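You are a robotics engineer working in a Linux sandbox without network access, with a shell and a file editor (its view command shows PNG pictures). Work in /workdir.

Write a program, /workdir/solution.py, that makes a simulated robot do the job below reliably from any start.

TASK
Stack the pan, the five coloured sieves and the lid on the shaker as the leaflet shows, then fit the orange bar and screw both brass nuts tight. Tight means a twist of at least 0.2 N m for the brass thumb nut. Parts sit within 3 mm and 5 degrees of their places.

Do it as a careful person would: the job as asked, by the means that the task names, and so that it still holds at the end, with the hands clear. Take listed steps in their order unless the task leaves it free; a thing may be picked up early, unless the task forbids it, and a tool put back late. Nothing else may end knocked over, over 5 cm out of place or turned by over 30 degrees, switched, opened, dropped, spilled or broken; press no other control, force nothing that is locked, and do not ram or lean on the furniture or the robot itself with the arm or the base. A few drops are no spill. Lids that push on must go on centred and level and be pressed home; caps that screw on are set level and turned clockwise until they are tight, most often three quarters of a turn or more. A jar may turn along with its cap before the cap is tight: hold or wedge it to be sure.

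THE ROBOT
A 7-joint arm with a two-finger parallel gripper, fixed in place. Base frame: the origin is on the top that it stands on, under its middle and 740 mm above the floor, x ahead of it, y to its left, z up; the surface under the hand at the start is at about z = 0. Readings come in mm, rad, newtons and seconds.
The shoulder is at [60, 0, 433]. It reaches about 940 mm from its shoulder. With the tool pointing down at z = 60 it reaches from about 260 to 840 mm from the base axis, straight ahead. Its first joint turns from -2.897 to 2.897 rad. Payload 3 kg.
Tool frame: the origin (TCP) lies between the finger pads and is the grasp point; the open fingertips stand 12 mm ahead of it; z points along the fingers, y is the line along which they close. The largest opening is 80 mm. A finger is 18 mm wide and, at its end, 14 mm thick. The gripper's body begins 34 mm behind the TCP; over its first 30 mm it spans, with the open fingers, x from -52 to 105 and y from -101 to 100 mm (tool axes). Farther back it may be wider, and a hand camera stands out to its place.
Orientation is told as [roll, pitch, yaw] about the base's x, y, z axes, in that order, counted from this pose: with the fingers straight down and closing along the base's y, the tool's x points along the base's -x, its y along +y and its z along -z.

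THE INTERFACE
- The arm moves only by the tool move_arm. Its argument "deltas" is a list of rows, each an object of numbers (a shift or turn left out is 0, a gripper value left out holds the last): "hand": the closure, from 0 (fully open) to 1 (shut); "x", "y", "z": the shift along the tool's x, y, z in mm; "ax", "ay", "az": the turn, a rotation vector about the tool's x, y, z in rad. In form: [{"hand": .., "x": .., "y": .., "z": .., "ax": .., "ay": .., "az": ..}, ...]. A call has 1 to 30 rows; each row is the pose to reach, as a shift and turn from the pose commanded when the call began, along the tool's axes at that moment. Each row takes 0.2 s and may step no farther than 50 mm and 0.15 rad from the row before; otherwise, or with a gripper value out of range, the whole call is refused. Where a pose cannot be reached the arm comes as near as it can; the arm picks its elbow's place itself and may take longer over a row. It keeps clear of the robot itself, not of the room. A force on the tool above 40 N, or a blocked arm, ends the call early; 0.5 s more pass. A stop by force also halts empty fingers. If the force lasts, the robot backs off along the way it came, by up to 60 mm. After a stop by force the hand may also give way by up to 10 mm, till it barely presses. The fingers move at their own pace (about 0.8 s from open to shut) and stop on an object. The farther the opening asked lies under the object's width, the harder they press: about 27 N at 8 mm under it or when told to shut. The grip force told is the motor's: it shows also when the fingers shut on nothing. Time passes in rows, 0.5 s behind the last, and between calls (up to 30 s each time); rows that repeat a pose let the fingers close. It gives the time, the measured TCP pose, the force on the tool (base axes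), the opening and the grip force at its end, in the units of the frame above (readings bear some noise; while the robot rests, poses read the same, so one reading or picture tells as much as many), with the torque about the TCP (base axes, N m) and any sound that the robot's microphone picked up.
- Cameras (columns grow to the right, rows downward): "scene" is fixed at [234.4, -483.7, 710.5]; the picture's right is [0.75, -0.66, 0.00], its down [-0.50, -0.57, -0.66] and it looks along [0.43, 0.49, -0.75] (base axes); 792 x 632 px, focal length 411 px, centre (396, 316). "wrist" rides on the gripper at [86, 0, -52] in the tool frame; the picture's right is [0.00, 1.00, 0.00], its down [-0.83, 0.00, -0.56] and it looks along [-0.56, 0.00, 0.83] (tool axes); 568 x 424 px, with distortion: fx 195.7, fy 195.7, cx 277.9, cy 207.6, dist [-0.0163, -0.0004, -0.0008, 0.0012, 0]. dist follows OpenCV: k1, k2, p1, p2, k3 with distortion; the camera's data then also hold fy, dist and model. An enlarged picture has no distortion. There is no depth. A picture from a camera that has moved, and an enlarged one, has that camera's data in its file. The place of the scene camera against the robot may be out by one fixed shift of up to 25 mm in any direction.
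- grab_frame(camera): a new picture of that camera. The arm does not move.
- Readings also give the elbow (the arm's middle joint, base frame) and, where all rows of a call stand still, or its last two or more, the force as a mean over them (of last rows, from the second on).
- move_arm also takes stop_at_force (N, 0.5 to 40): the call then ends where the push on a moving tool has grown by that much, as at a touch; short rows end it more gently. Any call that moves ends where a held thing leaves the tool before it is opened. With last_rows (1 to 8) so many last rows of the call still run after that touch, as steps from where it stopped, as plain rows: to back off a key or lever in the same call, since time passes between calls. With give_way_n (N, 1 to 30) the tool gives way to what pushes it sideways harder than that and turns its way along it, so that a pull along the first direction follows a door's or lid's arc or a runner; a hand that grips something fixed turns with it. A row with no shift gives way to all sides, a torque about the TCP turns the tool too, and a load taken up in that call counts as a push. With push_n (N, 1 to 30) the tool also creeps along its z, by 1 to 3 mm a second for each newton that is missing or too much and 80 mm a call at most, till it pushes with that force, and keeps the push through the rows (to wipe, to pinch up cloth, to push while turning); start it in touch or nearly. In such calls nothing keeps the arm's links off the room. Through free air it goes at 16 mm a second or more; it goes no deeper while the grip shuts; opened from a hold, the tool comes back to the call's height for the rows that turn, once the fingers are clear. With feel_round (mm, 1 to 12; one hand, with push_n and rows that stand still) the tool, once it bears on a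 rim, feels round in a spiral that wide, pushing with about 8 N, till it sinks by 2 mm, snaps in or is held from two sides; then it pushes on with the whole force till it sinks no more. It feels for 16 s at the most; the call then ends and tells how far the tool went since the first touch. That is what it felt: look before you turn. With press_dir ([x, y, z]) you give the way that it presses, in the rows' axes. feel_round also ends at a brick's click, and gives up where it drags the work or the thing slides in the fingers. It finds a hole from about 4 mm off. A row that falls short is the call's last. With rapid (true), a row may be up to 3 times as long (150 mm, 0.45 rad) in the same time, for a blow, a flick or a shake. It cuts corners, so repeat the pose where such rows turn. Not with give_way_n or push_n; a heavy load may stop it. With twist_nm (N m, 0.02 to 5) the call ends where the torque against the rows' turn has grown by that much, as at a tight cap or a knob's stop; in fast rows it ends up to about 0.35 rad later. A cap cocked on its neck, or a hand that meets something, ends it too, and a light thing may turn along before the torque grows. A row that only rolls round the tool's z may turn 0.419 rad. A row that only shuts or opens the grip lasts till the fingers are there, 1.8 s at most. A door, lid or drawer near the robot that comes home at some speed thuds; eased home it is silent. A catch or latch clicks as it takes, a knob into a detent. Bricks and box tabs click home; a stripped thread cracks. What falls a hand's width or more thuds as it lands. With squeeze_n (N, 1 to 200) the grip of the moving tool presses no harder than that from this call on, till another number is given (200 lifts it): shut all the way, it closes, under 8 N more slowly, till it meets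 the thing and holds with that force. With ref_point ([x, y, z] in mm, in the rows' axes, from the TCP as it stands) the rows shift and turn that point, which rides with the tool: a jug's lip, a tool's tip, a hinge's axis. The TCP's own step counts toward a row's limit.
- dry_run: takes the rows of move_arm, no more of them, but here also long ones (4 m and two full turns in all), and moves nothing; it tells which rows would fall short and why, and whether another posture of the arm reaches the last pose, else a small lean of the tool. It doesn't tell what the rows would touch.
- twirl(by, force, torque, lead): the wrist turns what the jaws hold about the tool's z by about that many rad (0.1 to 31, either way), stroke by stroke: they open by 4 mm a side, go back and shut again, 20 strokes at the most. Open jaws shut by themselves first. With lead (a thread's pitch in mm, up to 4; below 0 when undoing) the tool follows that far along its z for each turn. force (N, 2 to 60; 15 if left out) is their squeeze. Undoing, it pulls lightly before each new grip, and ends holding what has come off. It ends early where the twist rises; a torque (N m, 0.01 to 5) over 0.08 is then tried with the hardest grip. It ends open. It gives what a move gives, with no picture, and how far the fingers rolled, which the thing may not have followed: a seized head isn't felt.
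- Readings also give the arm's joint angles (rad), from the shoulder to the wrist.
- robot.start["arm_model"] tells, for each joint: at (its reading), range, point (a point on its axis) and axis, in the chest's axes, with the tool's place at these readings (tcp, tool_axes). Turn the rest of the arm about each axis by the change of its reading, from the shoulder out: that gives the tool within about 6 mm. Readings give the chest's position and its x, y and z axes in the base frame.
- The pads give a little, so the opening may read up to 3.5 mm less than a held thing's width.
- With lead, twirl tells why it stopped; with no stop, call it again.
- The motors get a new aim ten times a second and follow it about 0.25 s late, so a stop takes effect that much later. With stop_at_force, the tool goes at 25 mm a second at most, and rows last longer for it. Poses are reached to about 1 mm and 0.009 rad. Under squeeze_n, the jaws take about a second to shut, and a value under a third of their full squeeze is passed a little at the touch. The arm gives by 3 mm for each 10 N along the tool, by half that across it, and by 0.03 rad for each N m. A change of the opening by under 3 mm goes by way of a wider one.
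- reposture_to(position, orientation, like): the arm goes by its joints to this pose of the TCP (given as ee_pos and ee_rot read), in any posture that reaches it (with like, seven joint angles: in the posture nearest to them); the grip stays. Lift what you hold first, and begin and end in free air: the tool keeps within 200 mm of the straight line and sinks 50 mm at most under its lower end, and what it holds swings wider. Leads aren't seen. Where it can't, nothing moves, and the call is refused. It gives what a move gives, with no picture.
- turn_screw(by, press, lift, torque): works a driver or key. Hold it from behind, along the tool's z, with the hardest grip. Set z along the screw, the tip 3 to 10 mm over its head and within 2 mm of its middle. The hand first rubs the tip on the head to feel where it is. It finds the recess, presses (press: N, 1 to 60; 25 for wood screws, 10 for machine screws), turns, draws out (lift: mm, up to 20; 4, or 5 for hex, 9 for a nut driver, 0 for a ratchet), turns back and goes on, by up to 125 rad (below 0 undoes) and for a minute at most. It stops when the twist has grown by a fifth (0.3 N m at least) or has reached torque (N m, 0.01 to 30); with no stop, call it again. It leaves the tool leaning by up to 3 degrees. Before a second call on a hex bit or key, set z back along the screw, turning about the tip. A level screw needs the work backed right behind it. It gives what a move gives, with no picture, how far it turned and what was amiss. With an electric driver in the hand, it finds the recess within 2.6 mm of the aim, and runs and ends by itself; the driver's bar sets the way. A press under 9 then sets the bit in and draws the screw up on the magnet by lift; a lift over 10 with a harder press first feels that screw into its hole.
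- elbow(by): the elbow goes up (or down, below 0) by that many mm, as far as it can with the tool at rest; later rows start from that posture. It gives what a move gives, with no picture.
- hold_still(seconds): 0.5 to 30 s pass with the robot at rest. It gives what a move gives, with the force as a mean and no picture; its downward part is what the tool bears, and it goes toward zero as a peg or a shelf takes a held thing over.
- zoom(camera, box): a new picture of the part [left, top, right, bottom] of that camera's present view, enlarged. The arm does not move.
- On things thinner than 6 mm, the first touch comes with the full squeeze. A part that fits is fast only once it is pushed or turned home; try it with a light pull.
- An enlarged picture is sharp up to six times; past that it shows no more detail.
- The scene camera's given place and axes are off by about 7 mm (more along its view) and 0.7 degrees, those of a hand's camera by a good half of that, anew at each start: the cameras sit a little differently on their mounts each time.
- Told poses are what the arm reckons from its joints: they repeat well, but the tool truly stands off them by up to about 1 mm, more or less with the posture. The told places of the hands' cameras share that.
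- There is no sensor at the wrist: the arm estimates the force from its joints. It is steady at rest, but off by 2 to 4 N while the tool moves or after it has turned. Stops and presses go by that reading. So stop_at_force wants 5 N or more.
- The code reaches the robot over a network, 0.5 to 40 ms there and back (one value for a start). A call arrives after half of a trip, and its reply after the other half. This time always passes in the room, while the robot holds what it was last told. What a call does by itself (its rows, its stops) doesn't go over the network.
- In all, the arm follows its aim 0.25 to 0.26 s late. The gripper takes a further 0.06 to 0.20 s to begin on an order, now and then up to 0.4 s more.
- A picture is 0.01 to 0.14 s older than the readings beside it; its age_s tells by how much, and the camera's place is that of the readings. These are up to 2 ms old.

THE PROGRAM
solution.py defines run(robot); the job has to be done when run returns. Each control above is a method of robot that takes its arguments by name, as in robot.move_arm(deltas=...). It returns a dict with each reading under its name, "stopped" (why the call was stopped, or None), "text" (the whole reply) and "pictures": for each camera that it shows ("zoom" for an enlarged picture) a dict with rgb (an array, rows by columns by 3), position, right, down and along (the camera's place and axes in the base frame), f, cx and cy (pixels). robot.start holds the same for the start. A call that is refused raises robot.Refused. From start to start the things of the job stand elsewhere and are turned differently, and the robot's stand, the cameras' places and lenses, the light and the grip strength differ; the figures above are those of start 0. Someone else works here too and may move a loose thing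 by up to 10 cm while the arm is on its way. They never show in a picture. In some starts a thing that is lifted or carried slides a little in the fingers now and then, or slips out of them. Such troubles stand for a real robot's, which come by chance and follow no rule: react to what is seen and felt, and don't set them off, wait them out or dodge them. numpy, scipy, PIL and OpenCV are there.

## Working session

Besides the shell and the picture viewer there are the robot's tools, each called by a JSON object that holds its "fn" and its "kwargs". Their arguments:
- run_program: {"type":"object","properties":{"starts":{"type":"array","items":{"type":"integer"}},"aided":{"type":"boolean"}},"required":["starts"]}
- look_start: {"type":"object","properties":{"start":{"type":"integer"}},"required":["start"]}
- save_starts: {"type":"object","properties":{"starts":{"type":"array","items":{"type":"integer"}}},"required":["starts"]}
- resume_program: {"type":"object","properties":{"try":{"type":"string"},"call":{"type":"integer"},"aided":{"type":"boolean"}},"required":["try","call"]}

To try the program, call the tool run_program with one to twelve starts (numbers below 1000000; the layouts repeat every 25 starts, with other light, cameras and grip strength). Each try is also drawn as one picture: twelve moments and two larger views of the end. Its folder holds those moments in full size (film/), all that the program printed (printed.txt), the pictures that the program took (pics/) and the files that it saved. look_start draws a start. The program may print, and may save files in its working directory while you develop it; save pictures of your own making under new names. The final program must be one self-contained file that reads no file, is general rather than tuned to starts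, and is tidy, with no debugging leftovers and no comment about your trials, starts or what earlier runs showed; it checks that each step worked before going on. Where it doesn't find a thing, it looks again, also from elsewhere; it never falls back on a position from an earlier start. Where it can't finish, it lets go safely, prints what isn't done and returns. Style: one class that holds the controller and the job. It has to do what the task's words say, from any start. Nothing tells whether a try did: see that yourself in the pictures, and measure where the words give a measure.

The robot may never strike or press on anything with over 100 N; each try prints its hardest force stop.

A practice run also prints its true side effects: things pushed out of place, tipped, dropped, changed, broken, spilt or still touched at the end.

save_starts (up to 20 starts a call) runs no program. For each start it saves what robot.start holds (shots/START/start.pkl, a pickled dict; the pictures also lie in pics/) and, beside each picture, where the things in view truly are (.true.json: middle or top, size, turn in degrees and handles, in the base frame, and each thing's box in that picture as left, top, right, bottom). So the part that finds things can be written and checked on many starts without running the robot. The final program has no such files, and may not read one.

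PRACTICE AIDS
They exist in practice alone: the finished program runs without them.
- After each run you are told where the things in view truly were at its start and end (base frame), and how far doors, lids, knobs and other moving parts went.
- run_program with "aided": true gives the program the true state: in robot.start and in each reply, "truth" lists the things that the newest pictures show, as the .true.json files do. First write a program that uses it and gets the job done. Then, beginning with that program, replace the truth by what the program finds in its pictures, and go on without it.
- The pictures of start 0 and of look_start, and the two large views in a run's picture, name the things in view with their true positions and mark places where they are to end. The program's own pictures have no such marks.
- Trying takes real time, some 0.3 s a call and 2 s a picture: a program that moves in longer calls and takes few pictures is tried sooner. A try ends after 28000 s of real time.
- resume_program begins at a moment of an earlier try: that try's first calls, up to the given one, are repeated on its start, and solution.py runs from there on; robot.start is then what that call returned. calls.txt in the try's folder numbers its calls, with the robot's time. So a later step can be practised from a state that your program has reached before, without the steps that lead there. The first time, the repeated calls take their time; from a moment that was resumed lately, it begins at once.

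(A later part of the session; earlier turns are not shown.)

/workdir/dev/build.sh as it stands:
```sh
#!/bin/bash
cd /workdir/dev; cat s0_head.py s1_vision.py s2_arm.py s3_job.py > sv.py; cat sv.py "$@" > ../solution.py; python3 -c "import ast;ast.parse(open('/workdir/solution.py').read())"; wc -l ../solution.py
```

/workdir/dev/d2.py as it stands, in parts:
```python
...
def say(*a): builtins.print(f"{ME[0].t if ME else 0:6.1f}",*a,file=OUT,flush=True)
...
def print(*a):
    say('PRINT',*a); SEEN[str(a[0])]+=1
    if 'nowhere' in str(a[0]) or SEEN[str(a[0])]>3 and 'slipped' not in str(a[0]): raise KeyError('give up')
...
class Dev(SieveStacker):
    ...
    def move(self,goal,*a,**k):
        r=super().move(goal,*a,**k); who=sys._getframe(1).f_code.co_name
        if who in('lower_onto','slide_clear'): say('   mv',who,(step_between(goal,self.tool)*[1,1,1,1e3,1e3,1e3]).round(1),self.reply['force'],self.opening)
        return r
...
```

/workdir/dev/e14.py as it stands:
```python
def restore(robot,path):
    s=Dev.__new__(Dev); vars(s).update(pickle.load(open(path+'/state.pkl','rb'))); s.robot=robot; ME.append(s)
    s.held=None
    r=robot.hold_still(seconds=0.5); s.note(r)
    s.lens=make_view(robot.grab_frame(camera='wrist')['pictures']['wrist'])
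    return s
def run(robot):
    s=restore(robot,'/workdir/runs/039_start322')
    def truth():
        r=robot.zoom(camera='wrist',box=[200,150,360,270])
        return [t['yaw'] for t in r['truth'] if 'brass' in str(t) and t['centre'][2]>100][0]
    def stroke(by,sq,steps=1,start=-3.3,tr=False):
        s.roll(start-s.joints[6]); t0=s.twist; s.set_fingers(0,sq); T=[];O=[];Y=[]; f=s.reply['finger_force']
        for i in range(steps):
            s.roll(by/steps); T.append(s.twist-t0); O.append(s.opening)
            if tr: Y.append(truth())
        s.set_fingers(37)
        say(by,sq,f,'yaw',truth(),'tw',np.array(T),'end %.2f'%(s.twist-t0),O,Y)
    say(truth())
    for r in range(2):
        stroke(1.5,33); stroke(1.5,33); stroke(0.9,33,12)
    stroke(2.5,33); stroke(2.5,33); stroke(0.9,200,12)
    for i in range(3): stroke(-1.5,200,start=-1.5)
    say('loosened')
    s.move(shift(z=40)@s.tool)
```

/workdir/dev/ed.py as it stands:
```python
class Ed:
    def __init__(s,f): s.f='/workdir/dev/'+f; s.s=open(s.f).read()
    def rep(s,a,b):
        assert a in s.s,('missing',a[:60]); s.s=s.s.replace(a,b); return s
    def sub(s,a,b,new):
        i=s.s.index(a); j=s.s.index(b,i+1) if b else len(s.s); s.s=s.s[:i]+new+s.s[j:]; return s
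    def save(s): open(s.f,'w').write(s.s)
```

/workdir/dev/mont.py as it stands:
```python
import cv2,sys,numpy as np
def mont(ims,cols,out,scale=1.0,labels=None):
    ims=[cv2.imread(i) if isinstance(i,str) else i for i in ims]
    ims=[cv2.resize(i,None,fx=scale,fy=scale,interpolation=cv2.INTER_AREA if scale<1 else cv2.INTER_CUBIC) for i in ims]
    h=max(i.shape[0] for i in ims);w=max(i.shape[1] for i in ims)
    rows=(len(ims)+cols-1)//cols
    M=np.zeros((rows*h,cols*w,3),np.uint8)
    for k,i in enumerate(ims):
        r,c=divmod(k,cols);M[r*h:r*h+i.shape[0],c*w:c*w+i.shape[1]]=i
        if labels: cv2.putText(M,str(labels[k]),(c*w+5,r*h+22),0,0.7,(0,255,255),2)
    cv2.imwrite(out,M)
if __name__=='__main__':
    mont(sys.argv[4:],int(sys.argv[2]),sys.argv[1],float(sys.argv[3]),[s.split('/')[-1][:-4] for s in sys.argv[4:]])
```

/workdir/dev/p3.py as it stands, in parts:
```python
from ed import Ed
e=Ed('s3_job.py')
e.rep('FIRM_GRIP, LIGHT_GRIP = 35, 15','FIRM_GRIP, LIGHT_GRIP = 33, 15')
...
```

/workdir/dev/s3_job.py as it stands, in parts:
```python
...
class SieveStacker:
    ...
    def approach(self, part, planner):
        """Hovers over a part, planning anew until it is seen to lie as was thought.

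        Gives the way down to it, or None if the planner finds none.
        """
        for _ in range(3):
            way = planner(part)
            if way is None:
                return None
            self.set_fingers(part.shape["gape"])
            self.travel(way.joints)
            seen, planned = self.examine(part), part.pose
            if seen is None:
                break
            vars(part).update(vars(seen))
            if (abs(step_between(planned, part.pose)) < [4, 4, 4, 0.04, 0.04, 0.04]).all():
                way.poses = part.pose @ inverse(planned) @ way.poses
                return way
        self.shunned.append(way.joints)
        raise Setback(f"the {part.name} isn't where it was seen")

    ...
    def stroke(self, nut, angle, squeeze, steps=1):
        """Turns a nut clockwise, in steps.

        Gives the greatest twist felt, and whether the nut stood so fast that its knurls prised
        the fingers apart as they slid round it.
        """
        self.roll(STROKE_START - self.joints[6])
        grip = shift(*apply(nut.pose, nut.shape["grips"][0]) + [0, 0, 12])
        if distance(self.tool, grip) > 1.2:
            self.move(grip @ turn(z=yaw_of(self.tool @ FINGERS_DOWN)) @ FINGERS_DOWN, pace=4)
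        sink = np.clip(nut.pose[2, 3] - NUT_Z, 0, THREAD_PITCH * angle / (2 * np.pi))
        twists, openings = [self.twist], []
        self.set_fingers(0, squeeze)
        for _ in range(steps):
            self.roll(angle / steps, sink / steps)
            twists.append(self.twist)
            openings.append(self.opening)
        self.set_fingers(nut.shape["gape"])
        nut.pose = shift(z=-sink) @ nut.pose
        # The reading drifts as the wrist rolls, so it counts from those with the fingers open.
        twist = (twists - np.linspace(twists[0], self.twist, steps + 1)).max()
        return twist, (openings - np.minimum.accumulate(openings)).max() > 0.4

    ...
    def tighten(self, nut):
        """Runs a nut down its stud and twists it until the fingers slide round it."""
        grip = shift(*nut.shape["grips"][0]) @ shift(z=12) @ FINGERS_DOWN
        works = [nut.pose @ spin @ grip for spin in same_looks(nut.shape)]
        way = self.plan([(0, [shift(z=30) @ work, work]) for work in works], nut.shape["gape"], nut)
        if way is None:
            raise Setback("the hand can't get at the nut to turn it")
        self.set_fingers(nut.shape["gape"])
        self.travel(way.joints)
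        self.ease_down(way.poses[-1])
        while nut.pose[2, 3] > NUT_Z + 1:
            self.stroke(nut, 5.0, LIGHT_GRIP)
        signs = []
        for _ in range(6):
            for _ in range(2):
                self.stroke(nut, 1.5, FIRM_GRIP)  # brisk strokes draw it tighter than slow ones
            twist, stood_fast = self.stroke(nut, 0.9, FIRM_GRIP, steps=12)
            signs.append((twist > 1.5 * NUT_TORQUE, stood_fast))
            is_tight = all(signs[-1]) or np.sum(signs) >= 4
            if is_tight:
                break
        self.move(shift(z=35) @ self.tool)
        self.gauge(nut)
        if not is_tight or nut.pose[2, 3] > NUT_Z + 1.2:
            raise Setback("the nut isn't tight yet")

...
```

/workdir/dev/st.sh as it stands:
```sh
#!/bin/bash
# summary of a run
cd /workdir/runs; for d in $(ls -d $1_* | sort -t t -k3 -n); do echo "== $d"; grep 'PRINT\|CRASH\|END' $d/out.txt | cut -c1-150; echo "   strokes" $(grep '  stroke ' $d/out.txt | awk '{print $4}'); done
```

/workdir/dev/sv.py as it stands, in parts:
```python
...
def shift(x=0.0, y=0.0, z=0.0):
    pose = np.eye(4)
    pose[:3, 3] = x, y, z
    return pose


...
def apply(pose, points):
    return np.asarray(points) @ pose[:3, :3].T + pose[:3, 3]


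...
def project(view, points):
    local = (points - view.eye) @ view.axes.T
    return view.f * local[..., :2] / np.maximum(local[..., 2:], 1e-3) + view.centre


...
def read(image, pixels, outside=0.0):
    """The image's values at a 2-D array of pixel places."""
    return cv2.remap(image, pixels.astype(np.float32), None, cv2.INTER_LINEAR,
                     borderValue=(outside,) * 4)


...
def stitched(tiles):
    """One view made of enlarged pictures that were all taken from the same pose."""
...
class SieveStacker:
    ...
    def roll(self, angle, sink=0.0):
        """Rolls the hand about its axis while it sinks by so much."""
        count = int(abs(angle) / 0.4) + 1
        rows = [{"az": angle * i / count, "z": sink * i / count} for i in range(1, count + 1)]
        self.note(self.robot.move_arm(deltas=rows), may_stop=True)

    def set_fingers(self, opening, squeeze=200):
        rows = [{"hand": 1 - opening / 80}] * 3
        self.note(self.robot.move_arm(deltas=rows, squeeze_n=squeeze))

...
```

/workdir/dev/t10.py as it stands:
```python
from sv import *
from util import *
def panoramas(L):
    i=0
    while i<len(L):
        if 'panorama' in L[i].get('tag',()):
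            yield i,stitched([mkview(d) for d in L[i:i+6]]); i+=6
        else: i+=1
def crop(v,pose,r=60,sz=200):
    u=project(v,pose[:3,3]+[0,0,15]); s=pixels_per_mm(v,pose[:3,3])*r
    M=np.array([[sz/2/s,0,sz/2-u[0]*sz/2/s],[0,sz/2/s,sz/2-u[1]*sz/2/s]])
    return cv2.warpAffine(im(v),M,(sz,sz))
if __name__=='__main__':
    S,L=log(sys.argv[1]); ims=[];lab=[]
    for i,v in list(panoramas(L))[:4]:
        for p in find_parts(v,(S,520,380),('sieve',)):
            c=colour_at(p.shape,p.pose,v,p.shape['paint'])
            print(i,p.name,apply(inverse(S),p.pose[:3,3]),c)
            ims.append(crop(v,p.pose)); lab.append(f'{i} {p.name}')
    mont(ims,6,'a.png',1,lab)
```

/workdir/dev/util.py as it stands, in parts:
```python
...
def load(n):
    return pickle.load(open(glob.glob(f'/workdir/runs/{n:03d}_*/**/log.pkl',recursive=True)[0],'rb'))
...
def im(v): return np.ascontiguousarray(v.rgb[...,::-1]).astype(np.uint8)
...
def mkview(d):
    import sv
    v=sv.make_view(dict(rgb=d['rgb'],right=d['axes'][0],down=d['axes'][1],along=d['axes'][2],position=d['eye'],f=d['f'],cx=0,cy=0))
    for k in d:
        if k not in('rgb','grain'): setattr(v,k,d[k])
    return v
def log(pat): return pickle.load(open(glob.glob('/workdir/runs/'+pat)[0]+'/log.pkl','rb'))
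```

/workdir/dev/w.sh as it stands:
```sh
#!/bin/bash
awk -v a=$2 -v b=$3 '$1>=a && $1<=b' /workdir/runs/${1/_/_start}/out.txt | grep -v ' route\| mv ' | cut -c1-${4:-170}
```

```bash
cd /workdir/dev && grep -n 'stroke\|FIT nut\|tighten' ../runs/039_start313/out.txt | cut -c1-100; sed -n '235,290p' ../runs/039_start313/calls.txt | tr '\n' ';'; cat ../runs/02[0-3]*/out.txt | cut -c1-400 | head -60
```

```text
91: 292.7 FIT nut
103: 319.4  plan tighten 0.1s ('0.9', '(-74.0,-0.0,272.0|z -0.000,0.000,-1.0|x -45)', '(-74.0,-0.0,2
104: 419.9   stroke 0.9 0.36+ (-74.4,-0.1,234.6
105: 420.8   meas 62 gauge/tighten nut q0.79 (-74.2,0.0,220.1|z -0.002,0.001,1.0|x -15) d [-0.2 -0. 
106: 420.8 FIT nut
116: 445.3  plan tighten 0.1s ('0.9', '(74.0,-0.0,272.0|z -0.000,0.000,-1.0|x -90)', '(74.0,-0.0,242
117: 546.5   stroke 0.9 0.41+ (73.7,-0.0,234.1
118: 547.5   meas 68 gauge/tighten nut q0.82 (74.0,-0.0,220.0|z -0.000,0.001,1.0|x 0) d [-0. -0. -0.
235 316.9 s zoom;236 318.4 s move_arm;237 319.4 s move_arm;238 319.4 s zoom;239 320.8 s move_arm;240 322.7 s reposture_to;241 324.2 s move_arm;242 325.1 s move_arm;243 325.9 s move_arm;244 326.6 s move_arm;245 328.1 s move_arm;246 330.0 s move_arm;247 333.1 s move_arm;248 334.5 s move_arm;249 337.6 s move_arm;250 339.8 s move_arm;251 342.9 s move_arm;252 344.2 s move_arm;253 347.4 s move_arm;254 349.3 s move_arm;255 352.6 s move_arm;256 354.0 s move_arm;257 357.1 s move_arm;258 359.3 s move_arm;259 362.4 s move_arm;260 363.8 s move_arm;261 366.9 s move_arm;262 369.0 s move_arm;263 372.4 s move_arm;264 373.7 s move_arm;265 376.9 s move_arm;266 379.0 s move_arm;267 382.1 s move_arm;268 383.5 s move_arm;269 386.6 s move_arm;270 388.8 s move_arm;271 391.9 s move_arm;272 393.2 s move_arm;273 396.4 s move_arm;274 398.1 s move_arm;275 399.4 s move_arm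;276 400.8 s move_arm;277 402.1 s move_arm;278 403.9 s move_arm;279 405.2 s move_arm;280 406.6 s move_arm;281 407.9 s move_arm;282 409.6 s move_arm;283 410.4 s move_arm;284 411.1 s move_arm;285 411.9 s move_arm;286 412.6 s move_arm;287 413.3 s move_arm;288 414.1 s move_arm;289 414.8 s move_arm;290 415.6 s move_arm; 330.4 start (-74.0,-0.0,242.7|z 0.003,-0.001,-1.0|x -105) q7 -0.75 [0.5, 0.5, 0.0] [-0.04, 0.11, -0.04] 37.5 0.1 None 
 330.4 TRUTH [{'name': 'brass thumb nut', 'centre': [386.0, 205.0, 234.0], 'size': [27.0, 27.0, 14.0], 'yaw': 91.0, 'tilt': 0, 'foot_top_z': [227.0, 241.0]}, {'name': 'brass thumb nut', 'centre': [613.0, 78.0, 7.0], 'size': [27.0, 27.0, 14.0], 'yaw': -135.0, 'tilt': 0, 'foot_top_z': [0.0, 14.0]}]
 332.6 back (-73.9,0.2,242.0|z 0.004,0.006,-1.0|x 41) q7 -3.28 [1.5, 0.5, -1.7] [-0.08, 0.07, -0.25] 37.5 0.0 None 
 333.2 centred (-73.7,0.3,242.0|z 0.005,-0.002,-1.0|x 41) q7 -3.26 [1.0, -0.3, -1.9] [0.01, 0.07, -0.25] 37.5 0.0 None 
 334.4 shut (-74.3,0.7,242.1|z 0.005,-0.002,-1.0|x 41) q7 -3.26 [0.4, 3.4, -2.0] [-0.03, -0.01, -0.28] 25.7 36.0 None 
 336.5   NOTE roll (-74.8,-0.1,241.4|z 0.000,0.000,-1.0|x -108) [0.3, 0.9, 2.2] 25.7 stopped in row 8: the torque grew by the amount asked; the commanded pose is now the measured one
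 336.5 turned (-74.8,-0.1,241.4|z 0.000,0.000,-1.0|x -108) q7 -0.71 [0.3, 0.9, 2.2] [-0.15, 0.09, 0.19] 25.7 35.6 stopped in row 8: the torque grew by the amount asked; the commanded pose is now the measured one 
 337.5 rest (-74.8,-0.1,241.4|z -0.002,0.001,-1.0|x -108) q7 -0.71 [0.1, 1.1, 2.1] [-0.13, 0.13, 0.19] 25.7 35.9 None 
 337.5 TRUTH [{'name': 'brass thumb nut', 'centre': [386.0, 205.0, 234.0], 'size': [27.0, 27.0, 14.0], 'yaw': -60.0, 'tilt': 0, 'foot_top_z': [227.0, 241.0]}, {'name': 'brass thumb nut', 'centre': [613.0, 78.0, 7.0], 'size': [27.0, 27.0, 14.0], 'yaw': -135.0, 'tilt': 0, 'foot_top_z': [0.0, 14.0]}]
 338.4 open (-74.8,-0.0,241.4|z -0.002,0.001,-1.0|x -108) q7 -0.71 [0.2, 1.1, 1.9] [-0.13, 0.11, 0.16] 34.6 0.2 None 
 339.7 back (-73.7,-0.1,234.2|z -0.002,-0.001,-1.0|x -17) q7 -2.29 [1.3, 0.6, 1.5] [-0.11, 0.14, -0.02] 34.6 0.1 None 
 341.3 free (-74.5,0.1,235.2|z -0.002,-0.001,-1.0|x -23) q7 -2.18 [0.1, 1.3, 1.1] [-0.12, 0.01, -0.11] 34.6 0.1 None 
 342.2 free (-74.3,0.3,234.4|z -0.002,0.000,-1.0|x -28) q7 -2.09 [0.3, 1.0, 0.7] [-0.19, 0.0, -0.09] 34.6 0.1 None 
 343.1 free (-74.3,0.2,234.1|z -0.003,-0.001,-1.0|x -34) q7 -1.99 [0.7, 2.1, 0.8] [-0.25, -0.07, -0.08] 34.6 0.0 None 
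 344.0 free (-73.2,-0.5,234.5|z -0.003,-0.000,-1.0|x -40) q7 -1.89 [0.3, 0.9, 0.2] [-0.04, -0.16, 0.02] 34.6 0.0 None 
 344.9 shut (-73.3,-0.6,234.6|z -0.003,-0.000,-1.0|x -40) q7 -1.89 [0.2, 0.8, 0.2] [-0.04, -0.13, 0.02] 25.9 36.1 None 
 345.9 twist (-73.4,-0.7,234.5|z -0.001,-0.001,-1.0|x -46) q7 -1.79 [2.7, -3.3, 1.7] [-0.08, -0.17, 0.02] 25.9 35.3 None 
 346.8 twist (-73.6,-0.8,234.5|z -0.003,0.000,-1.0|x -51) q7 -1.69 [3.3, -5.5, 1.4] [-0.13, -0.07, -0.07] 25.9 36.2 None 
 347.6 twist (-73.7,-0.8,234.5|z -0.002,-0.000,-1.0|x -57) q7 -1.59 [3.5, -7.9, 2.3] [-0.15, 0.04, 0.07] 25.9 35.9 None 
 348.6 twist (-73.9,-1.0,234.3|z -0.004,0.003,-1.0|x -63) q7 -1.50 [3.3, -11.2, 2.4] [-0.23, 0.03, 0.16] 25.9 36.2 None 
 349.4 twist (-74.5,-0.0,234.3|z -0.001,0.004,-1.0|x -69) q7 -1.40 [4.5, -10.8, 1.0] [-0.25, -0.08, 0.23] 25.9 36.0 None 
 350.4 twist (-74.5,-0.1,234.2|z -0.001,0.003,-1.0|x -75) q7 -1.29 [5.6, -12.2, 1.8] [-0.12, 0.01, 0.25] 25.9 35.8 None 
 351.3 twist (-74.6,-0.1,234.2|z -0.003,0.005,-1.0|x -80) q7 -1.20 [2.2, -12.4, 1.2] [0.14, -0.02, 0.27] 25.9 36.1 None 
 352.4 twist (-74.7,-0.0,234.2|z -0.002,0.005,-1.0|x -86) q7 -1.10 [-1.6, -12.9, 2.2] [0.09, -0.04, 0.24] 25.9 35.8 None 
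 353.3 twist (-74.8,-0.0,234.2|z -0.002,0.005,-1.0|x -92) q7 -1.00 [1.0, -11.8, -0.6] [-0.04, 0.12, 0.23] 25.9 35.8 None 
 354.2 twist (-74.8,-0.0,234.2|z -0.002,0.003,-1.0|x -97) q7 -0.90 [-2.9, -12.3, 1.3] [0.1, 0.25, 0.18] 25.9 36.7 None 
 355.1 twist (-74.9,-0.0,234.1|z -0.003,0.003,-1.0|x -103) q7 -0.80 [-8.8, -13.0, 4.2] [-0.14, -0.03, 0.2] 25.9 35.7 None 
 356.0 twist (-74.9,-0.0,234.1|z -0.003,0.001,-1.0|x -109) q7 -0.70 [-9.8, -11.2, 0.3] [-0.01, 0.13, 0.19] 25.9 36.5 None 
 356.9 twist (-75.0,-0.0,234.1|z -0.003,-0.002,-1.0|x -115) q7 -0.59 [-13.9, -12.0, 0.7] [0.17, -0.02, 0.24] 25.9 35.3 None 
 357.8 twist (-75.0,0.1,234.1|z -0.003,-0.004,-1.0|x -120) q7 -0.49 [-15.5, -12.1, -0.9] [0.21, -0.02, 0.43] 25.9 35.8 None 
 357.8 TRUTH [{'name': 'brass thumb nut', 'centre': [386.0, 205.0, 234.0], 'size': [27.0, 27.0, 14.0], 'yaw': -136.0, 'tilt': 0, 'foot_top_z': [227.0, 241.0]}, {'name': 'brass thumb nut', 'centre': [613.0, 78.0, 7.0], 'size': [27.0, 27.0, 14.0], 'yaw': -135.0, 'tilt': 0, 'foot_top_z': [0.0, 14.0]}]
 359.3 open (-74.9,-0.0,234.1|z -0.003,-0.004,-1.0|x -120) q7 -0.49 [0.4, 0.2, 2.3] [-0.08, 0.17, 0.39] 34.8 0.0 None 
 359.3 TRUTH [{'name': 'brass thumb nut', 'centre': [386.0, 205.0, 234.0], 'size': [27.0, 27.0, 14.0], 'yaw': -136.0, 'tilt': 0, 'foot_top_z': [227.0, 241.0]}, {'name': 'brass thumb nut', 'centre': [613.0, 78.0, 7.0], 'size': [27.0, 27.0, 14.0], 'yaw': -135.0, 'tilt': 0, 'foot_top_z': [0.0, 14.0]}]
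 330.4 start (-74.0,-0.0,242.7 q7 -0.75 [0.5, 0.5, 0.0] -0.04 37.5 0.1  
 330.4 TRUTH [([386.0, 205.0, 234.0], 91.0)]
 332.4 back (-73.7,-0.1,242.5 q7 -3.29 [1.5, 1.0, -1.4] -0.25 37.5 0.0  
 334.1 shut (-74.6,0.6,242.4 q7 -3.28 [0.8, 3.3, -1.4] -0.26 26.2 10.2  
 337.2 turned (-74.6,0.2,241.2 q7 1.67 [0.4, -0.1, 4.3] 0.84 25.9 8.9  
 338.1 open (-74.6,0.2,241.1 q7 1.66 [1.3, -1.0, 4.3] 0.9 34.8 0.0  
 338.1 TRUTH [([386.0, 205.0, 233.0], 160.0)]
 341.2 back (-74.3,0.3,241.5 q7 -3.29 [0.4, 1.9, -0.7] -0.35 34.8 0.0  
 342.7 shut (-74.6,0.6,241.5 q7 -3.29 [0.6, 5.1, -1.0] -0.39 26.7 10.4  
 345.8 turned (-74.0,-0.7,240.2 q7 1.68 [0.5, -4.9, 5.7] 0.88 26.7 9.7  
 346.9 open (-73.9,-0.0,240.6 q7 1.67 [1.7, -1.8, 4.6] 0.8 34.6 0.0  
 346.9 TRUTH [([386.0, 205.0, 233.0], -121.0)]
 350.0 back (-74.6,-0.5,240.3 q7 -3.29 [1.1, 2.4, -0.5] -0.24 34.6 0.1  
 351.5 shut (-74.1,0.8,240.1 q7 -3.28 [1.4, 5.0, -0.8] -0.24 26.2 9.7  
 354.6 turned (-74.8,0.5,239.3 q7 1.66 [-1.0, 2.1, 4.0] 0.96 25.9 9.6  
 356.0 open (-74.8,0.5,239.2 q7 1.67 [2.5, -1.3, 4.2] 0.94 34.8 0.1  
 356.0 TRUTH [([386.0, 205.0, 231.0], -50.0)]
 359.1 back (-73.8,-0.0,239.3 q7 -3.31 [0.6, 0.8, -1.4] -0.4 34.8 0.0  
 360.6 shut (-74.3,0.8,239.4 q7 -3.29 [1.5, 3.6, -0.7] -0.33 26.7 9.9  
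 363.7 turned (-74.4,0.1,238.2 q7 1.68 [2.0, -2.6, 3.8] 0.93 26.7 9.8  
 364.6 open (-74.4,0.2,238.2 q7 1.67 [2.1, -2.3, 3.5] 0.95 34.8 0.1  
 364.6 TRUTH [([386.0, 205.0, 231.0], 26.0)]
 367.7 back (-74.1,0.2,238.4 q7 -3.31 [2.0, 2.1, -0.8] -0.17 34.8 0.0  
 369.2 shut (-74.4,0.6,238.3 q7 -3.29 [1.7, 5.3, -0.3] -0.18 25.9 10.4  
 372.3 turned (-74.9,0.7,237.3 q7 1.67 [-2.2, 2.1, 6.0] 0.77 25.9 10.4  
 373.6 open (-74.9,0.7,237.3 q7 1.67 [1.6, -2.2, 4.6] 0.82 34.8 0.1  
 373.6 TRUTH [([386.0, 205.0, 230.0], 99.0)]
```

```bash
cd /workdir/dev && python3 - <<'E'
s=open('e14.py').read().replace('039_start322','039_start313')
i=s.index("    say(truth())")
s=s[:i]+'''    s.set_fingers(37)
    def brisk(by,sq,start=-3.3):
        s.roll(start-s.joints[6]); s.set_fingers(0,sq); f=s.reply['finger_force']; s.roll(by); s.set_fingers(37); return truth()
    say(truth())
    for sq in (6,10,15,20,25,33,200):
        say(sq,[brisk(1.5,sq) for i in range(5)])
    for rep in range(3):
        y0=truth()
        while abs((truth()-y0+180)%360-180)<25: brisk(-0.7,200,-2)
        s.roll(-3-s.joints[6]); out=[]
        for k in range(24):
            s.set_fingers(0,200); s.roll(0.06); a=s.twist; s.set_fingers(37); out.append('%d:%.2f'%(truth(),a-s.twist))
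        say(*out)
    s.move(shift(z=40)@s.tool)
'''
open('e16.py','w').write(s)
E
./build.sh d2.py e16.py
```

```text
1679 ../solution.py
```

{"fn": "resume_program", "kwargs": {"try": "039_start313", "call": 273, "aided": true}}

```text
start 313: the program ran to its end; ended at 896 s after 501 calls; force stops 0; side effects: none; picture: runs/042_start313/film.png
truly, at the start (base frame, mm): sieve pan middle [765.0, -312.0, 15.0], turned -172.0 degrees; blue sieve middle [240.0, -71.0, 15.0], turned -106.0 degrees; green sieve middle [538.0, -563.0, 15.0], turned -93.0 degrees; yellow sieve middle [634.0, -129.0, 15.0], turned 64.0 degrees; red sieve middle [395.0, -98.0, 15.0], turned 9.0 degrees; black sieve middle [471.0, -1.0, 15.0], turned 44.0 degrees; sieve lid middle [558.0, -358.0, 14.0], turned -55.0 degrees; clamp bar middle [342.0, -296.0, 6.0], turned -105.0 degrees; brass thumb nut middle [448.0, -401.0, 7.0], turned -131.0 degrees; brass thumb nut middle [515.0, -442.0, 7.0], turned 140.0 degrees
truly, at the end (base frame, mm): sieve pan middle [506.0, -216.0, 51.0], turned -113.0 degrees; blue sieve middle [506.0, -216.0, 75.0], turned 73.0 degrees; green sieve middle [506.0, -216.0, 99.0], turned -48.0 degrees; yellow sieve middle [505.0, -216.0, 123.0], turned 34.0 degrees; red sieve middle [505.0, -216.0, 147.0], turned 24.0 degrees; black sieve middle [506.0, -216.0, 171.0], turned 28.0 degrees; sieve lid middle [506.0, -216.0, 194.0], turned 20.0 degrees; clamp bar middle [505.0, -216.0, 214.0], turned -46.0 degrees; brass thumb nut middle [448.0, -401.0, 7.0], turned -131.0 degrees; brass thumb nut middle [453.0, -163.0, 227.0], turned 101.0 degrees; sieve leaflet middle [738.0, 26.0, 133.0], turned -39.0 degrees
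```

```bash
cd /workdir/runs; cat 042*/out.txt | cut -c1-400; cat 042*/printed.txt
```

```text
 398.6 -77.0
 430.4 6 [-163.0, 129.0, 116.0, 111.0, 109.0]
 460.9 10 [109.0, 107.0, 106.0, 105.0, 104.0]
 492.4 15 [104.0, 103.0, 103.0, 103.0, 102.0]
 524.6 20 [102.0, 102.0, 102.0, 101.0, 101.0]
 555.4 25 [101.0, 101.0, 101.0, 101.0, 101.0]
 584.3 33 [100.0, 100.0, 100.0, 100.0, 99.0]
 612.8 200 [99.0, 99.0, 98.0, 98.0, 98.0]
 709.5 146:-0.03 142:0.01 139:0.05 135:-0.02 132:0.11 128:-0.02 125:0.07 122:0.10 118:0.08 115:0.08 112:0.30 112:0.20 112:0.13 112:-0.02 112:0.05 110:0.17 107:0.26 105:0.41 103:0.38 102:0.33 102:0.39 101:0.39 101:0.32 101:0.08
 802.8 139:-0.03 135:0.09 132:0.00 129:0.01 125:0.10 121:0.04 119:0.19 115:0.21 112:0.22 109:0.27 108:0.37 107:0.20 107:0.06 107:0.07 107:-0.08 107:0.08 107:0.20 104:0.44 102:0.58 102:0.35 102:0.24 102:0.29 102:0.12 101:0.23
 894.8 138:0.01 135:-0.05 131:0.12 128:0.00 124:-0.07 121:-0.14 118:0.01 114:0.18 111:0.24 108:0.28 106:0.30 106:0.14 106:0.30 106:0.11 106:0.02 106:-0.05 106:0.18 105:0.55 103:0.47 102:0.29 102:0.37 101:0.28 101:0.28 101:0.12
```

```bash
cd /workdir/dev && python3 - <<'E'
import pickle,glob,numpy as np
from collections import Counter
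c=Counter()
for i in range(40):
    s=pickle.load(open(f'../shots/{i}/start.pkl','rb'))
    c[(tuple(np.round(s['chest position'])+0),tuple(np.round(np.ravel(s['chest axes']),2)+0),tuple(np.round(s['arm_model']['joints'][0]['point'])+0) if 'joints' in s['arm_model'] else str(s['arm_model'].keys()))]+=1
print(c)
E
python3 - <<'E'
import sys; sys.path.insert(0,'/workdir/dev')
from ed import Ed
Ed('s3_job.py').rep("np.minimum.accumulate(openings)).max() > 0.4","np.minimum.accumulate(openings)).max() > 0.35").rep('''            for _ in range(2):
                self.stroke(nut, 1.5''','''            for _ in range(3):
                self.stroke(nut, 1.5''').save()
E
cd /workdir/dev; ./st.sh 037 | cut -c1-110; cat e13.py show2.py
```

```text
Counter({((np.float64(0.0), np.float64(0.0), np.float64(433.0)), (np.float64(1.0), np.float64(0.0), np.float64(0.0), np.float64(0.0), np.float64(1.0), np.float64(0.0), np.float64(0.0), np.float64(0.0), np.float64(1.0)), "dict_keys(['at', 'range', 'point', 'axis', 'slides', 'tcp', 'tool_axes'])"): 40})
== 037_start3
 234.5 PRINT Setback: TEST black slipped at y -15
 326.0 PRINT Setback: TEST lid slipped at y -28
 504.4 PRINT Setback: TEST bar slipped at y -12
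 558.4 PRINT Setback: TEST nut slipped at y -98
 614.8 PRINT Setback: TEST nut slipped at y -64
 768.6 PRINT The stack is built and clamped.
 768.6 END grip 31.4 real 1342 shaker [ 470.47 -180.25] -45.0
   strokes
== 037_start7
  60.9 PRINT Setback: TEST pan slipped at y -60
 239.7 PRINT Setback: TEST blue slipped at y -67
 279.7 PRINT Setback: the blue isn't where it was seen
 551.3 PRINT Setback: TEST lid slipped at y -97
 627.2 PRINT Setback: TEST bar slipped at y -90
 707.8 PRINT Setback: the nut slipped out of the fingers
 756.9 PRINT Setback: the nut isn't where it was seen
 826.0 PRINT Setback: the nut slipped out of the fingers
 914.7 PRINT Setback: TEST nut slipped at y -32
1120.5 PRINT Setback: the hand can't get at the nut
1285.9 PRINT Setback: the hand can't get at the nut
1447.0 PRINT Setback: the hand can't get at the nut
1617.3 PRINT Setback: the hand can't get at the nut
1617.3 CRASH Traceback (most recent call last):
1617.3 END grip 36.5 real 2679 shaker [ 470.38 -180.97] -45.0
   strokes
== 037_start15
  59.2 PRINT Setback: TEST pan slipped at y -24
 478.8 PRINT Setback: the black has shifted in the fingers
 530.4 PRINT Setback: TEST lid slipped at y -34
 643.4 PRINT Setback: TEST bar slipped at y -56
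 701.5 PRINT Setback: TEST nut slipped at y -88
 753.8 PRINT Setback: TEST nut slipped at y -93
 786.5 PRINT The stack is built and clamped.
 786.5 END grip 28.9 real 1410 shaker [460.06 204.56] 0.0
   strokes
== 037_start21
 220.7 PRINT Setback: TEST yellow slipped at y -97
 277.2 PRINT Setback: the red slipped out of the fingers
 311.1 PRINT Setback: TEST red slipped at y -29
 455.9 PRINT Setback: TEST lid slipped at y -54
 819.4 PRINT Setback: the lid isn't where it was seen
1170.6 PRINT Setback: the hand can't get at the lid
1510.4 PRINT Setback: the lid isn't where it was seen
1863.0 PRINT Setback: the lid isn't where it was seen
2262.5 PRINT Setback: the hand can't get at the lid
2617.6 PRINT Setback: the lid isn't where it was seen
2617.6 CRASH Traceback (most recent call last):
2617.6 END grip 28.6 real 4516 shaker [ 434.8  -144.88] -45.0
   strokes
== 037_start22
 114.5 PRINT Setback: TEST blue slipped at y -42
 318.7 PRINT Setback: the blue is nowhere to be seen
 318.7 CRASH Traceback (most recent call last):
 318.7 END grip 42.2 real 909 shaker [ 470.17 -180.31] -45.0
   strokes
== 037_start37
 123.6 PRINT Setback: the blue slipped out of the fingers
 160.3 PRINT Setback: TEST blue slipped at y -53
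 386.8 PRINT Setback: the blue is nowhere to be seen
 386.8 CRASH Traceback (most recent call last):
 386.8 END grip 34.8 real 1012 shaker [180.89 469.6 ] 44.8
   strokes
== 037_start39
 110.2 PRINT Setback: TEST blue slipped at y -18
 229.1 PRINT Setback: there is no clear way for the arm
 341.9 PRINT Setback: TEST black slipped at y -44
 625.1 PRINT Setback: the black is nowhere to be seen
 625.1 CRASH Traceback (most recent call last):
 625.1 END grip 42.6 real 1518 shaker [ 105.14 -459.77] -90.0
   strokes
== 037_start48
  45.9 PRINT Setback: the pan isn't where it was seen
 384.3 PRINT Setback: TEST lid slipped at y -15
 480.6 PRINT Setback: TEST bar slipped at y -57
 874.8 PRINT Setback: the bar isn't where it was seen
1247.1 PRINT Setback: the bar isn't where it was seen
1640.4 PRINT Setback: the bar isn't where it was seen
2022.0 PRINT Setback: the bar isn't where it was seen
2022.0 CRASH Traceback (most recent call last):
2022.0 END grip 42.6 real 3506 shaker [180.98 470.46] 45.0
   strokes
# test harness: let parts go between gate and seat, then do the job
class Mess(Dev):
    def deliver(s,target,way):
        rng=s.__dict__.setdefault('rng',np.random.default_rng(int(abs(s.mount[0,3])*1000)))
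        if not hasattr(target,'messed') and rng.random()<(0.4 if form_of(target.name)=='sieve' else 1):
            target.messed=1; gate,above,_=way.poses; f=rng.uniform(0.2,1)
            s.travel(way.joints); s.move(shift(*(above-gate)[:3,3]*f)@gate); say('  DROP',target.name,rel(s.tool@s.held.pose))
            s.release(); raise Setback('TEST %s slipped at y %.0f'%(target.name,-125*(1-f)))
        target.messed=1
        return super().deliver(target,way)
    def tighten(s,nut):
        pass
Dev=Mess
# show2.py scale cols run:idx[r] ...
from sv import *
from util import *
ims=[];lab=[];C={}
for a in sys.argv[3:]:
    r,i=a.split(':')
    if r not in C: C={r:log(r.replace('_','_start'))}
    d=C[r][1][int(i.strip('r'))]; v=mkview(d); img=im(v)
    if 'pose' in d and 'r' not in i: draw(img,v,SHAPES[form_of(d['name'])],d['pose'])
    ims.append(img); lab.append(a+' '+d.get('name',''))
mont(ims,int(sys.argv[2]),'a.png',float(sys.argv[1]),lab)
```

```bash
cd /workdir/dev && ./build.sh; cat util.py pano.py; ./w.sh 037_22 110 330 170 | head -20;  ./w.sh 037_37 158 330 170 | head; ./w.sh 037_7 910 1130 170 | head -20; ./w.sh 037_21 450 830 170 | head -20
```

```text
1571 ../solution.py
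import pickle,cv2,numpy as np,sys,glob
from mont import mont
np.set_printoptions(precision=2,suppress=True,linewidth=200)
def load(n):
    return pickle.load(open(glob.glob(f'/workdir/runs/{n:03d}_*/**/log.pkl',recursive=True)[0],'rb'))
def bgr(d): return np.ascontiguousarray(d['rgb'][...,::-1])
def views(path):
    import sv
    from types import SimpleNamespace
    S,L=pickle.load(open(path+'/log.pkl','rb')); out=[]
    for d in L:
        v=sv.make_view(dict(rgb=d['rgb'],right=d['axes'][0],down=d['axes'][1],along=d['axes'][2],position=d['eye'],f=d['f'],cx=0,cy=0))
        for k in d:
            if k!='rgb': setattr(v,k,d[k])
        out.append(v)
    return S,out
def im(v): return np.ascontiguousarray(v.rgb[...,::-1]).astype(np.uint8)
def draw(img,v,shape,T,col=(0,255,0)):
    import sv
    p,_=sv.outline(shape,T,v)
    for u in sv.project(v,sv.apply(T,p)): cv2.circle(img,(int(round(u[0]*4)),int(round(u[1]*4))),3,col,-1,cv2.LINE_AA,2)
    return img
def mkview(d):
    import sv
    v=sv.make_view(dict(rgb=d['rgb'],right=d['axes'][0],down=d['axes'][1],along=d['axes'][2],position=d['eye'],f=d['f'],cx=0,cy=0))
    for k in d:
        if k not in('rgb','grain'): setattr(v,k,d[k])
    return v
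def log(pat): return pickle.load(open(glob.glob('/workdir/runs/'+pat)[0]+'/log.pkl','rb'))
from t10 import *
S,L=log(sys.argv[1]); P=list(panoramas(L)); print([i for i,_ in P])
mont([im(P[int(k)][1]) for k in sys.argv[4:]],int(sys.argv[3]),'a.png',float(sys.argv[2]),sys.argv[4:])
 113.2   DROP blue (0.6,-41.4,90.0|z -0.002,-0.000,1.0|x 75)
 114.5 PRINT Setback: TEST blue slipped at y -42
 116.7 FIT blue
 151.2  survey 88.8s green(253.3,-43.0,0.0) yellow(64.6,155.6,0.0) red(-134.7,-81.9,0.0) bar(163.0,-127.1,0.0) lid(228.5,64.8,0.0) black(-328.0,146.6,0.0) lid(3.8,-86.2,0
 151.2  plan plan_delivery 0.5s ('4.6', '(-0.0,-161.7,137.0|z -0.000,0.000,-1.0|x -0)', '(-0.0,-36.7,107.0|z -0.000,0.000,-1.0|x -0)', '[-0.78  0.32 -0.    2.64  0.01  0.
 168.4   meas 47 look_at_seat/find blue q0.33 (9.0,-6.3,55.6|z -0.011,-0.075,1.0|x -0) d [ 9.  -6.6 -9.4]
 318.7 PRINT Setback: the blue is nowhere to be seen
 318.7 CRASH Traceback (most recent call last):
 318.7 END grip 42.2 real 909 shaker [ 470.17 -180.31] -45.0
 158.9   DROP blue (-0.5,-53.5,90.7|z -0.004,-0.003,1.0|x -90)
 160.3 PRINT Setback: TEST blue slipped at y -53
 162.5 FIT blue
 194.2  survey 88.8s bar(-53.1,133.9,0.0) green(180.7,-33.4,0.0) lid(173.1,118.1,0.0) red(-173.3,-70.7,0.0) black(-306.7,188.9,0.0) bar(-197.1,159.1,0.0) nut(190.7,-201.8
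 194.2  plan plan_delivery 0.2s ('4.9', '(0.0,-162.0,137.0|z -0.000,0.000,-1.0|x -0)', '(0.0,-37.0,107.0|z -0.000,0.000,-1.0|x -0)', '[ 0.99  0.33 -0.01  2.61  0.01  0.2 
 211.9   meas 58 look_at_seat/find blue q0.30 (7.3,-5.0,55.4|z 0.050,-0.171,1.0|x 0) d [ 7.3 -5.1 -9.6]
 913.4   DROP nut (73.7,-32.0,258.4|z -0.002,-0.001,1.0|x 15)
 914.7   NOTE set_fingers (73.9,-32.0,272.9|z -0.001,0.003,-1.0|x -165) [-0.1, -1.0, 0.5] 37.4  
 914.7 PRINT Setback: TEST nut slipped at y -32
 916.8 FIT nut
 936.5  survey 33.4s leaflet [ 30. 287. 132.] clutter 931
 936.5  plan plan_delivery 0.4s ('2.0', '(74.0,-125.0,292.0|z 0.000,0.000,-1.0|x -165)', '(74.0,-0.0,262.0|z 0.000,0.000,-1.0|x -165)', '[-0.6   0.05 -0.11  2.41  0.01  0
 948.5   meas 280 look_at_seat/find nut q0.32 (69.0,-11.8,233.8|z -0.390,-0.022,0.9|x -0) d [ -5.  -11.8   1.3]
 952.8   exam 287 search nut q0.89 True (74.4,-31.5,35.4|z -0.012,-0.009,1.0|x -0) d [ 0.4  0.5 -0.6]
 952.8  plan plan_grasp 3.2s None
 952.8  plan plan_touch 2.6s ('86.8', '(73.5,-32.2,114.0|z -0.326,0.238,-0.9|x -34)', '(74.1,-31.7,64.0|z -0.326,0.238,-0.9|x -34)', '[-1.24  0.73  0.61  2.11 -0.18  0.73
 964.7   exam 288 approach nut q0.91 True (73.9,-32.2,36.0|z -0.006,0.003,1.0|x -0) d [-0.6 -0.7  0.6]
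 964.7  plan plan_grasp 0.6s ('9.2', '(100.7,-133.4,100.5|z 0.006,-0.003,-1.0|x -30)', '(101.0,-133.5,50.5|z 0.006,-0.003,-1.0|x -30)', '[-0.97  0.6   0.19  2.26 -0.37  0
 998.9  survey 26.6s leaflet [ 30. 287. 132.] clutter 960
 998.9  plan plan_delivery 0.7s ('2.0', '(74.0,-125.0,292.0|z 0.000,0.000,-1.0|x -165)', '(74.0,-0.0,262.0|z 0.000,0.000,-1.0|x -165)', '[-0.6   0.05 -0.11  2.41  0.01  0
1009.6   meas 313 look_at_seat/find nut q0.34 (71.4,-10.6,230.2|z -0.333,-0.026,0.9|x -0) d [ -2.6 -10.6  -2.3]
1014.1   exam 331 search nut q0.76 True (75.6,-56.6,13.5|z 0.012,-1.000,0.0|x -89) d [-3.4  4.4 13.5]
1014.1   exam 335 search nut q0.61 True (-136.1,270.0,13.5|z 0.979,0.202,0.0|x 12) d [-4.1 -8.  13.5]
1044.6   exam 367 search nut q0.61 True (75.0,-56.9,13.5|z 0.029,-1.000,0.0|x -88) d [-0.   8.1 13.5]
1120.5   exam 412 search nut q0.65 True (58.4,-53.4,49.9|z -0.011,-1.000,0.0|x -91) d [-2.6 11.6 13.9]
1120.5   exam 415 search nut q0.58 True (88.9,4.1,202.4|z -0.016,-1.000,-0.0|x 89) d [-13.1   9.1  13.4]
 454.6   DROP lid (-0.4,-52.7,210.3|z 0.002,0.001,1.0|x 15)
 455.9   NOTE set_fingers (0.0,-52.3,235.0|z -0.004,-0.008,-1.0|x -150) [0.3, 0.8, -1.1] 40.3  
 455.9 PRINT Setback: TEST lid slipped at y -54
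 457.9 FIT lid
 488.8  survey 102.5s bar(282.0,177.6,0.0) nut(128.5,-88.5,0.0) nut(295.2,-214.7,0.0) leaflet [-54. 311. 132.] clutter 952
 488.8  plan plan_delivery 1.4s ('2.5', '(-0.1,-124.9,254.0|z 0.000,0.000,-1.0|x -165)', '(-0.1,0.1,224.0|z 0.000,0.000,-1.0|x -165)', '[-0.52 -0.18 -0.18  2.82 -0.07  0.
 504.0   meas 123 look_at_seat/find lid q0.42 (2.5,1.7,175.2|z 0.023,0.013,1.0|x -0) d [ 2.6  1.6 -9.8]
 574.1   exam 160 search lid q0.60 True (-106.3,-17.5,12.2|z 0.019,-0.280,1.0|x 2) d [-26.3  -7.5 -23.8]
 574.1   exam 163 search lid q0.63 True (-12.2,1.4,151.5|z -0.038,-0.010,1.0|x -0) d [ -0.2  -0.6 -10.5]
 574.1   exam 164 search lid q0.62 True (-1.4,1.3,160.1|z 0.109,-0.014,1.0|x 1) d [-13.4   7.3  -1.9]
 574.1   exam 182 search lid q0.58 True (-120.6,0.2,0.0|z 0.000,0.000,1.0|x 0) d [-0.6  0.2  0. ]
 648.8   exam 196 search lid q0.56 True (3.0,8.5,187.0|z -0.077,0.166,1.0|x 0) d [-1.   2.5  1. ]
 734.2  plan plan_grasp 3.6s None
 734.2  plan plan_touch 0.3s ('6.1', '(-15.6,0.4,240.4|z 0.038,0.010,-1.0|x -146)', '(-13.7,1.0,190.5|z 0.038,0.010,-1.0|x -146)', '[-0.27 -0.09 -0.09  2.79 -0.04  0.4  -
 813.0   exam 242 approach lid q0.57 True (-1.7,1.1,149.1|z -0.209,-0.059,1.0|x -1) d [10.5 -0.2 -2.8]
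 813.0  plan plan_touch 0.8s ('11.7', '(-20.3,-4.1,235.9|z 0.209,0.059,-1.0|x -155)', '(-9.8,-1.2,187.1|z 0.209,0.059,-1.0|x -155)', '[-0.16 -0.1  -0.27  2.91 -0.36  0.13
 819.4   exam 243 approach lid q0.50 False (11.8,0.8,134.6|z 0.076,0.178,1.0|x -1) d [ 10.1  -1.1 -16.9]
 819.4 PRINT Setback: the lid isn't where it was seen
 824.2 FIT lid
```

```bash
cd /workdir/dev && cat t10.py | head -30; cat > t31.py <<'E'
from t10 import *
ims=[];lab=[]
for r,ks,c in (('037_start22',(1,2),(0,-70,30)),('037_start37',(2,3),(0,-70,30)),('037_start21',(-4,-3),(0,-120,10)),('037_start7',(-4,-3),(75,-57,10))):
    S,L=log(r); P=list(panoramas(L))
    for k in ks:
        v=P[k][1]; u=project(v,apply(S,np.array(c,float))).astype(int); h=260 if '21' in r else 150
        I=cv2.copyMakeBorder(im(v),h,h,h,h,0)[u[1]:u[1]+2*h,u[0]:u[0]+2*h]
        if I.size: ims.append(cv2.resize(I,(400,400))); lab.append(r+str(k))
mont(ims,4,'a.png',0.9,lab)
E
python3 t31.py
```

```text
from sv import *
from util import *
def panoramas(L):
    i=0
    while i<len(L):
        if 'panorama' in L[i].get('tag',()):
            yield i,stitched([mkview(d) for d in L[i:i+6]]); i+=6
        else: i+=1
def crop(v,pose,r=60,sz=200):
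    u=project(v,pose[:3,3]+[0,0,15]); s=pixels_per_mm(v,pose[:3,3])*r
    M=np.array([[sz/2/s,0,sz/2-u[0]*sz/2/s],[0,sz/2/s,sz/2-u[1]*sz/2/s]])
    return cv2.warpAffine(im(v),M,(sz,sz))
if __name__=='__main__':
    S,L=log(sys.argv[1]); ims=[];lab=[]
    for i,v in list(panoramas(L))[:4]:
        for p in find_parts(v,(S,520,380),('sieve',)):
            c=colour_at(p.shape,p.pose,v,p.shape['paint'])
            print(i,p.name,apply(inverse(S),p.pose[:3,3]),c)
            ims.append(crop(v,p.pose)); lab.append(f'{i} {p.name}')
    mont(ims,6,'a.png',1,lab)bash:  9245 Killed                     python3 t31.py
```

View /workdir/dev/a.png

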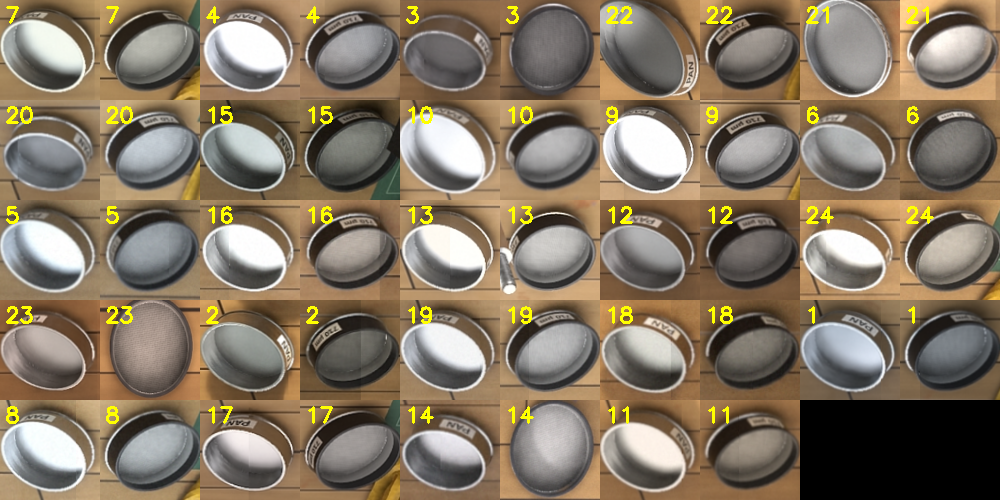

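```bash
cd /workdir/dev && cat > t31.py <<'E'
from t10 import *
ims=[];lab=[]
def starts(L):
    I=[i for i,d in enumerate(L) if 'panorama' in d.get('tag',())]; return I[::6]
for r,ks,c in (('037_start22',(1,2),(0,-70,30)),('037_start37',(2,3),(0,-70,30)),('037_start21',(-4,-3),(0,-120,10)),('037_start7',(-4,-3),(75,-57,10))):
    L=None; S,L=log(r); P=starts(L)
    for k in ks:
        v=stitched([mkview(d) for d in L[P[k]:P[k]+6]]); u=project(v,apply(S,np.array(c,float))).astype(int); h=260 if '21' in r else 150
        I=cv2.copyMakeBorder(im(v),h,h,h,h,0)[u[1]:u[1]+2*h,u[0]:u[0]+2*h]
        if I.size: ims.append(cv2.resize(I,(400,400))); lab.append(r+str(k))
mont(ims,4,'a.png',0.9,lab)
E
python3 t31.py
```

```text
(no output)
```

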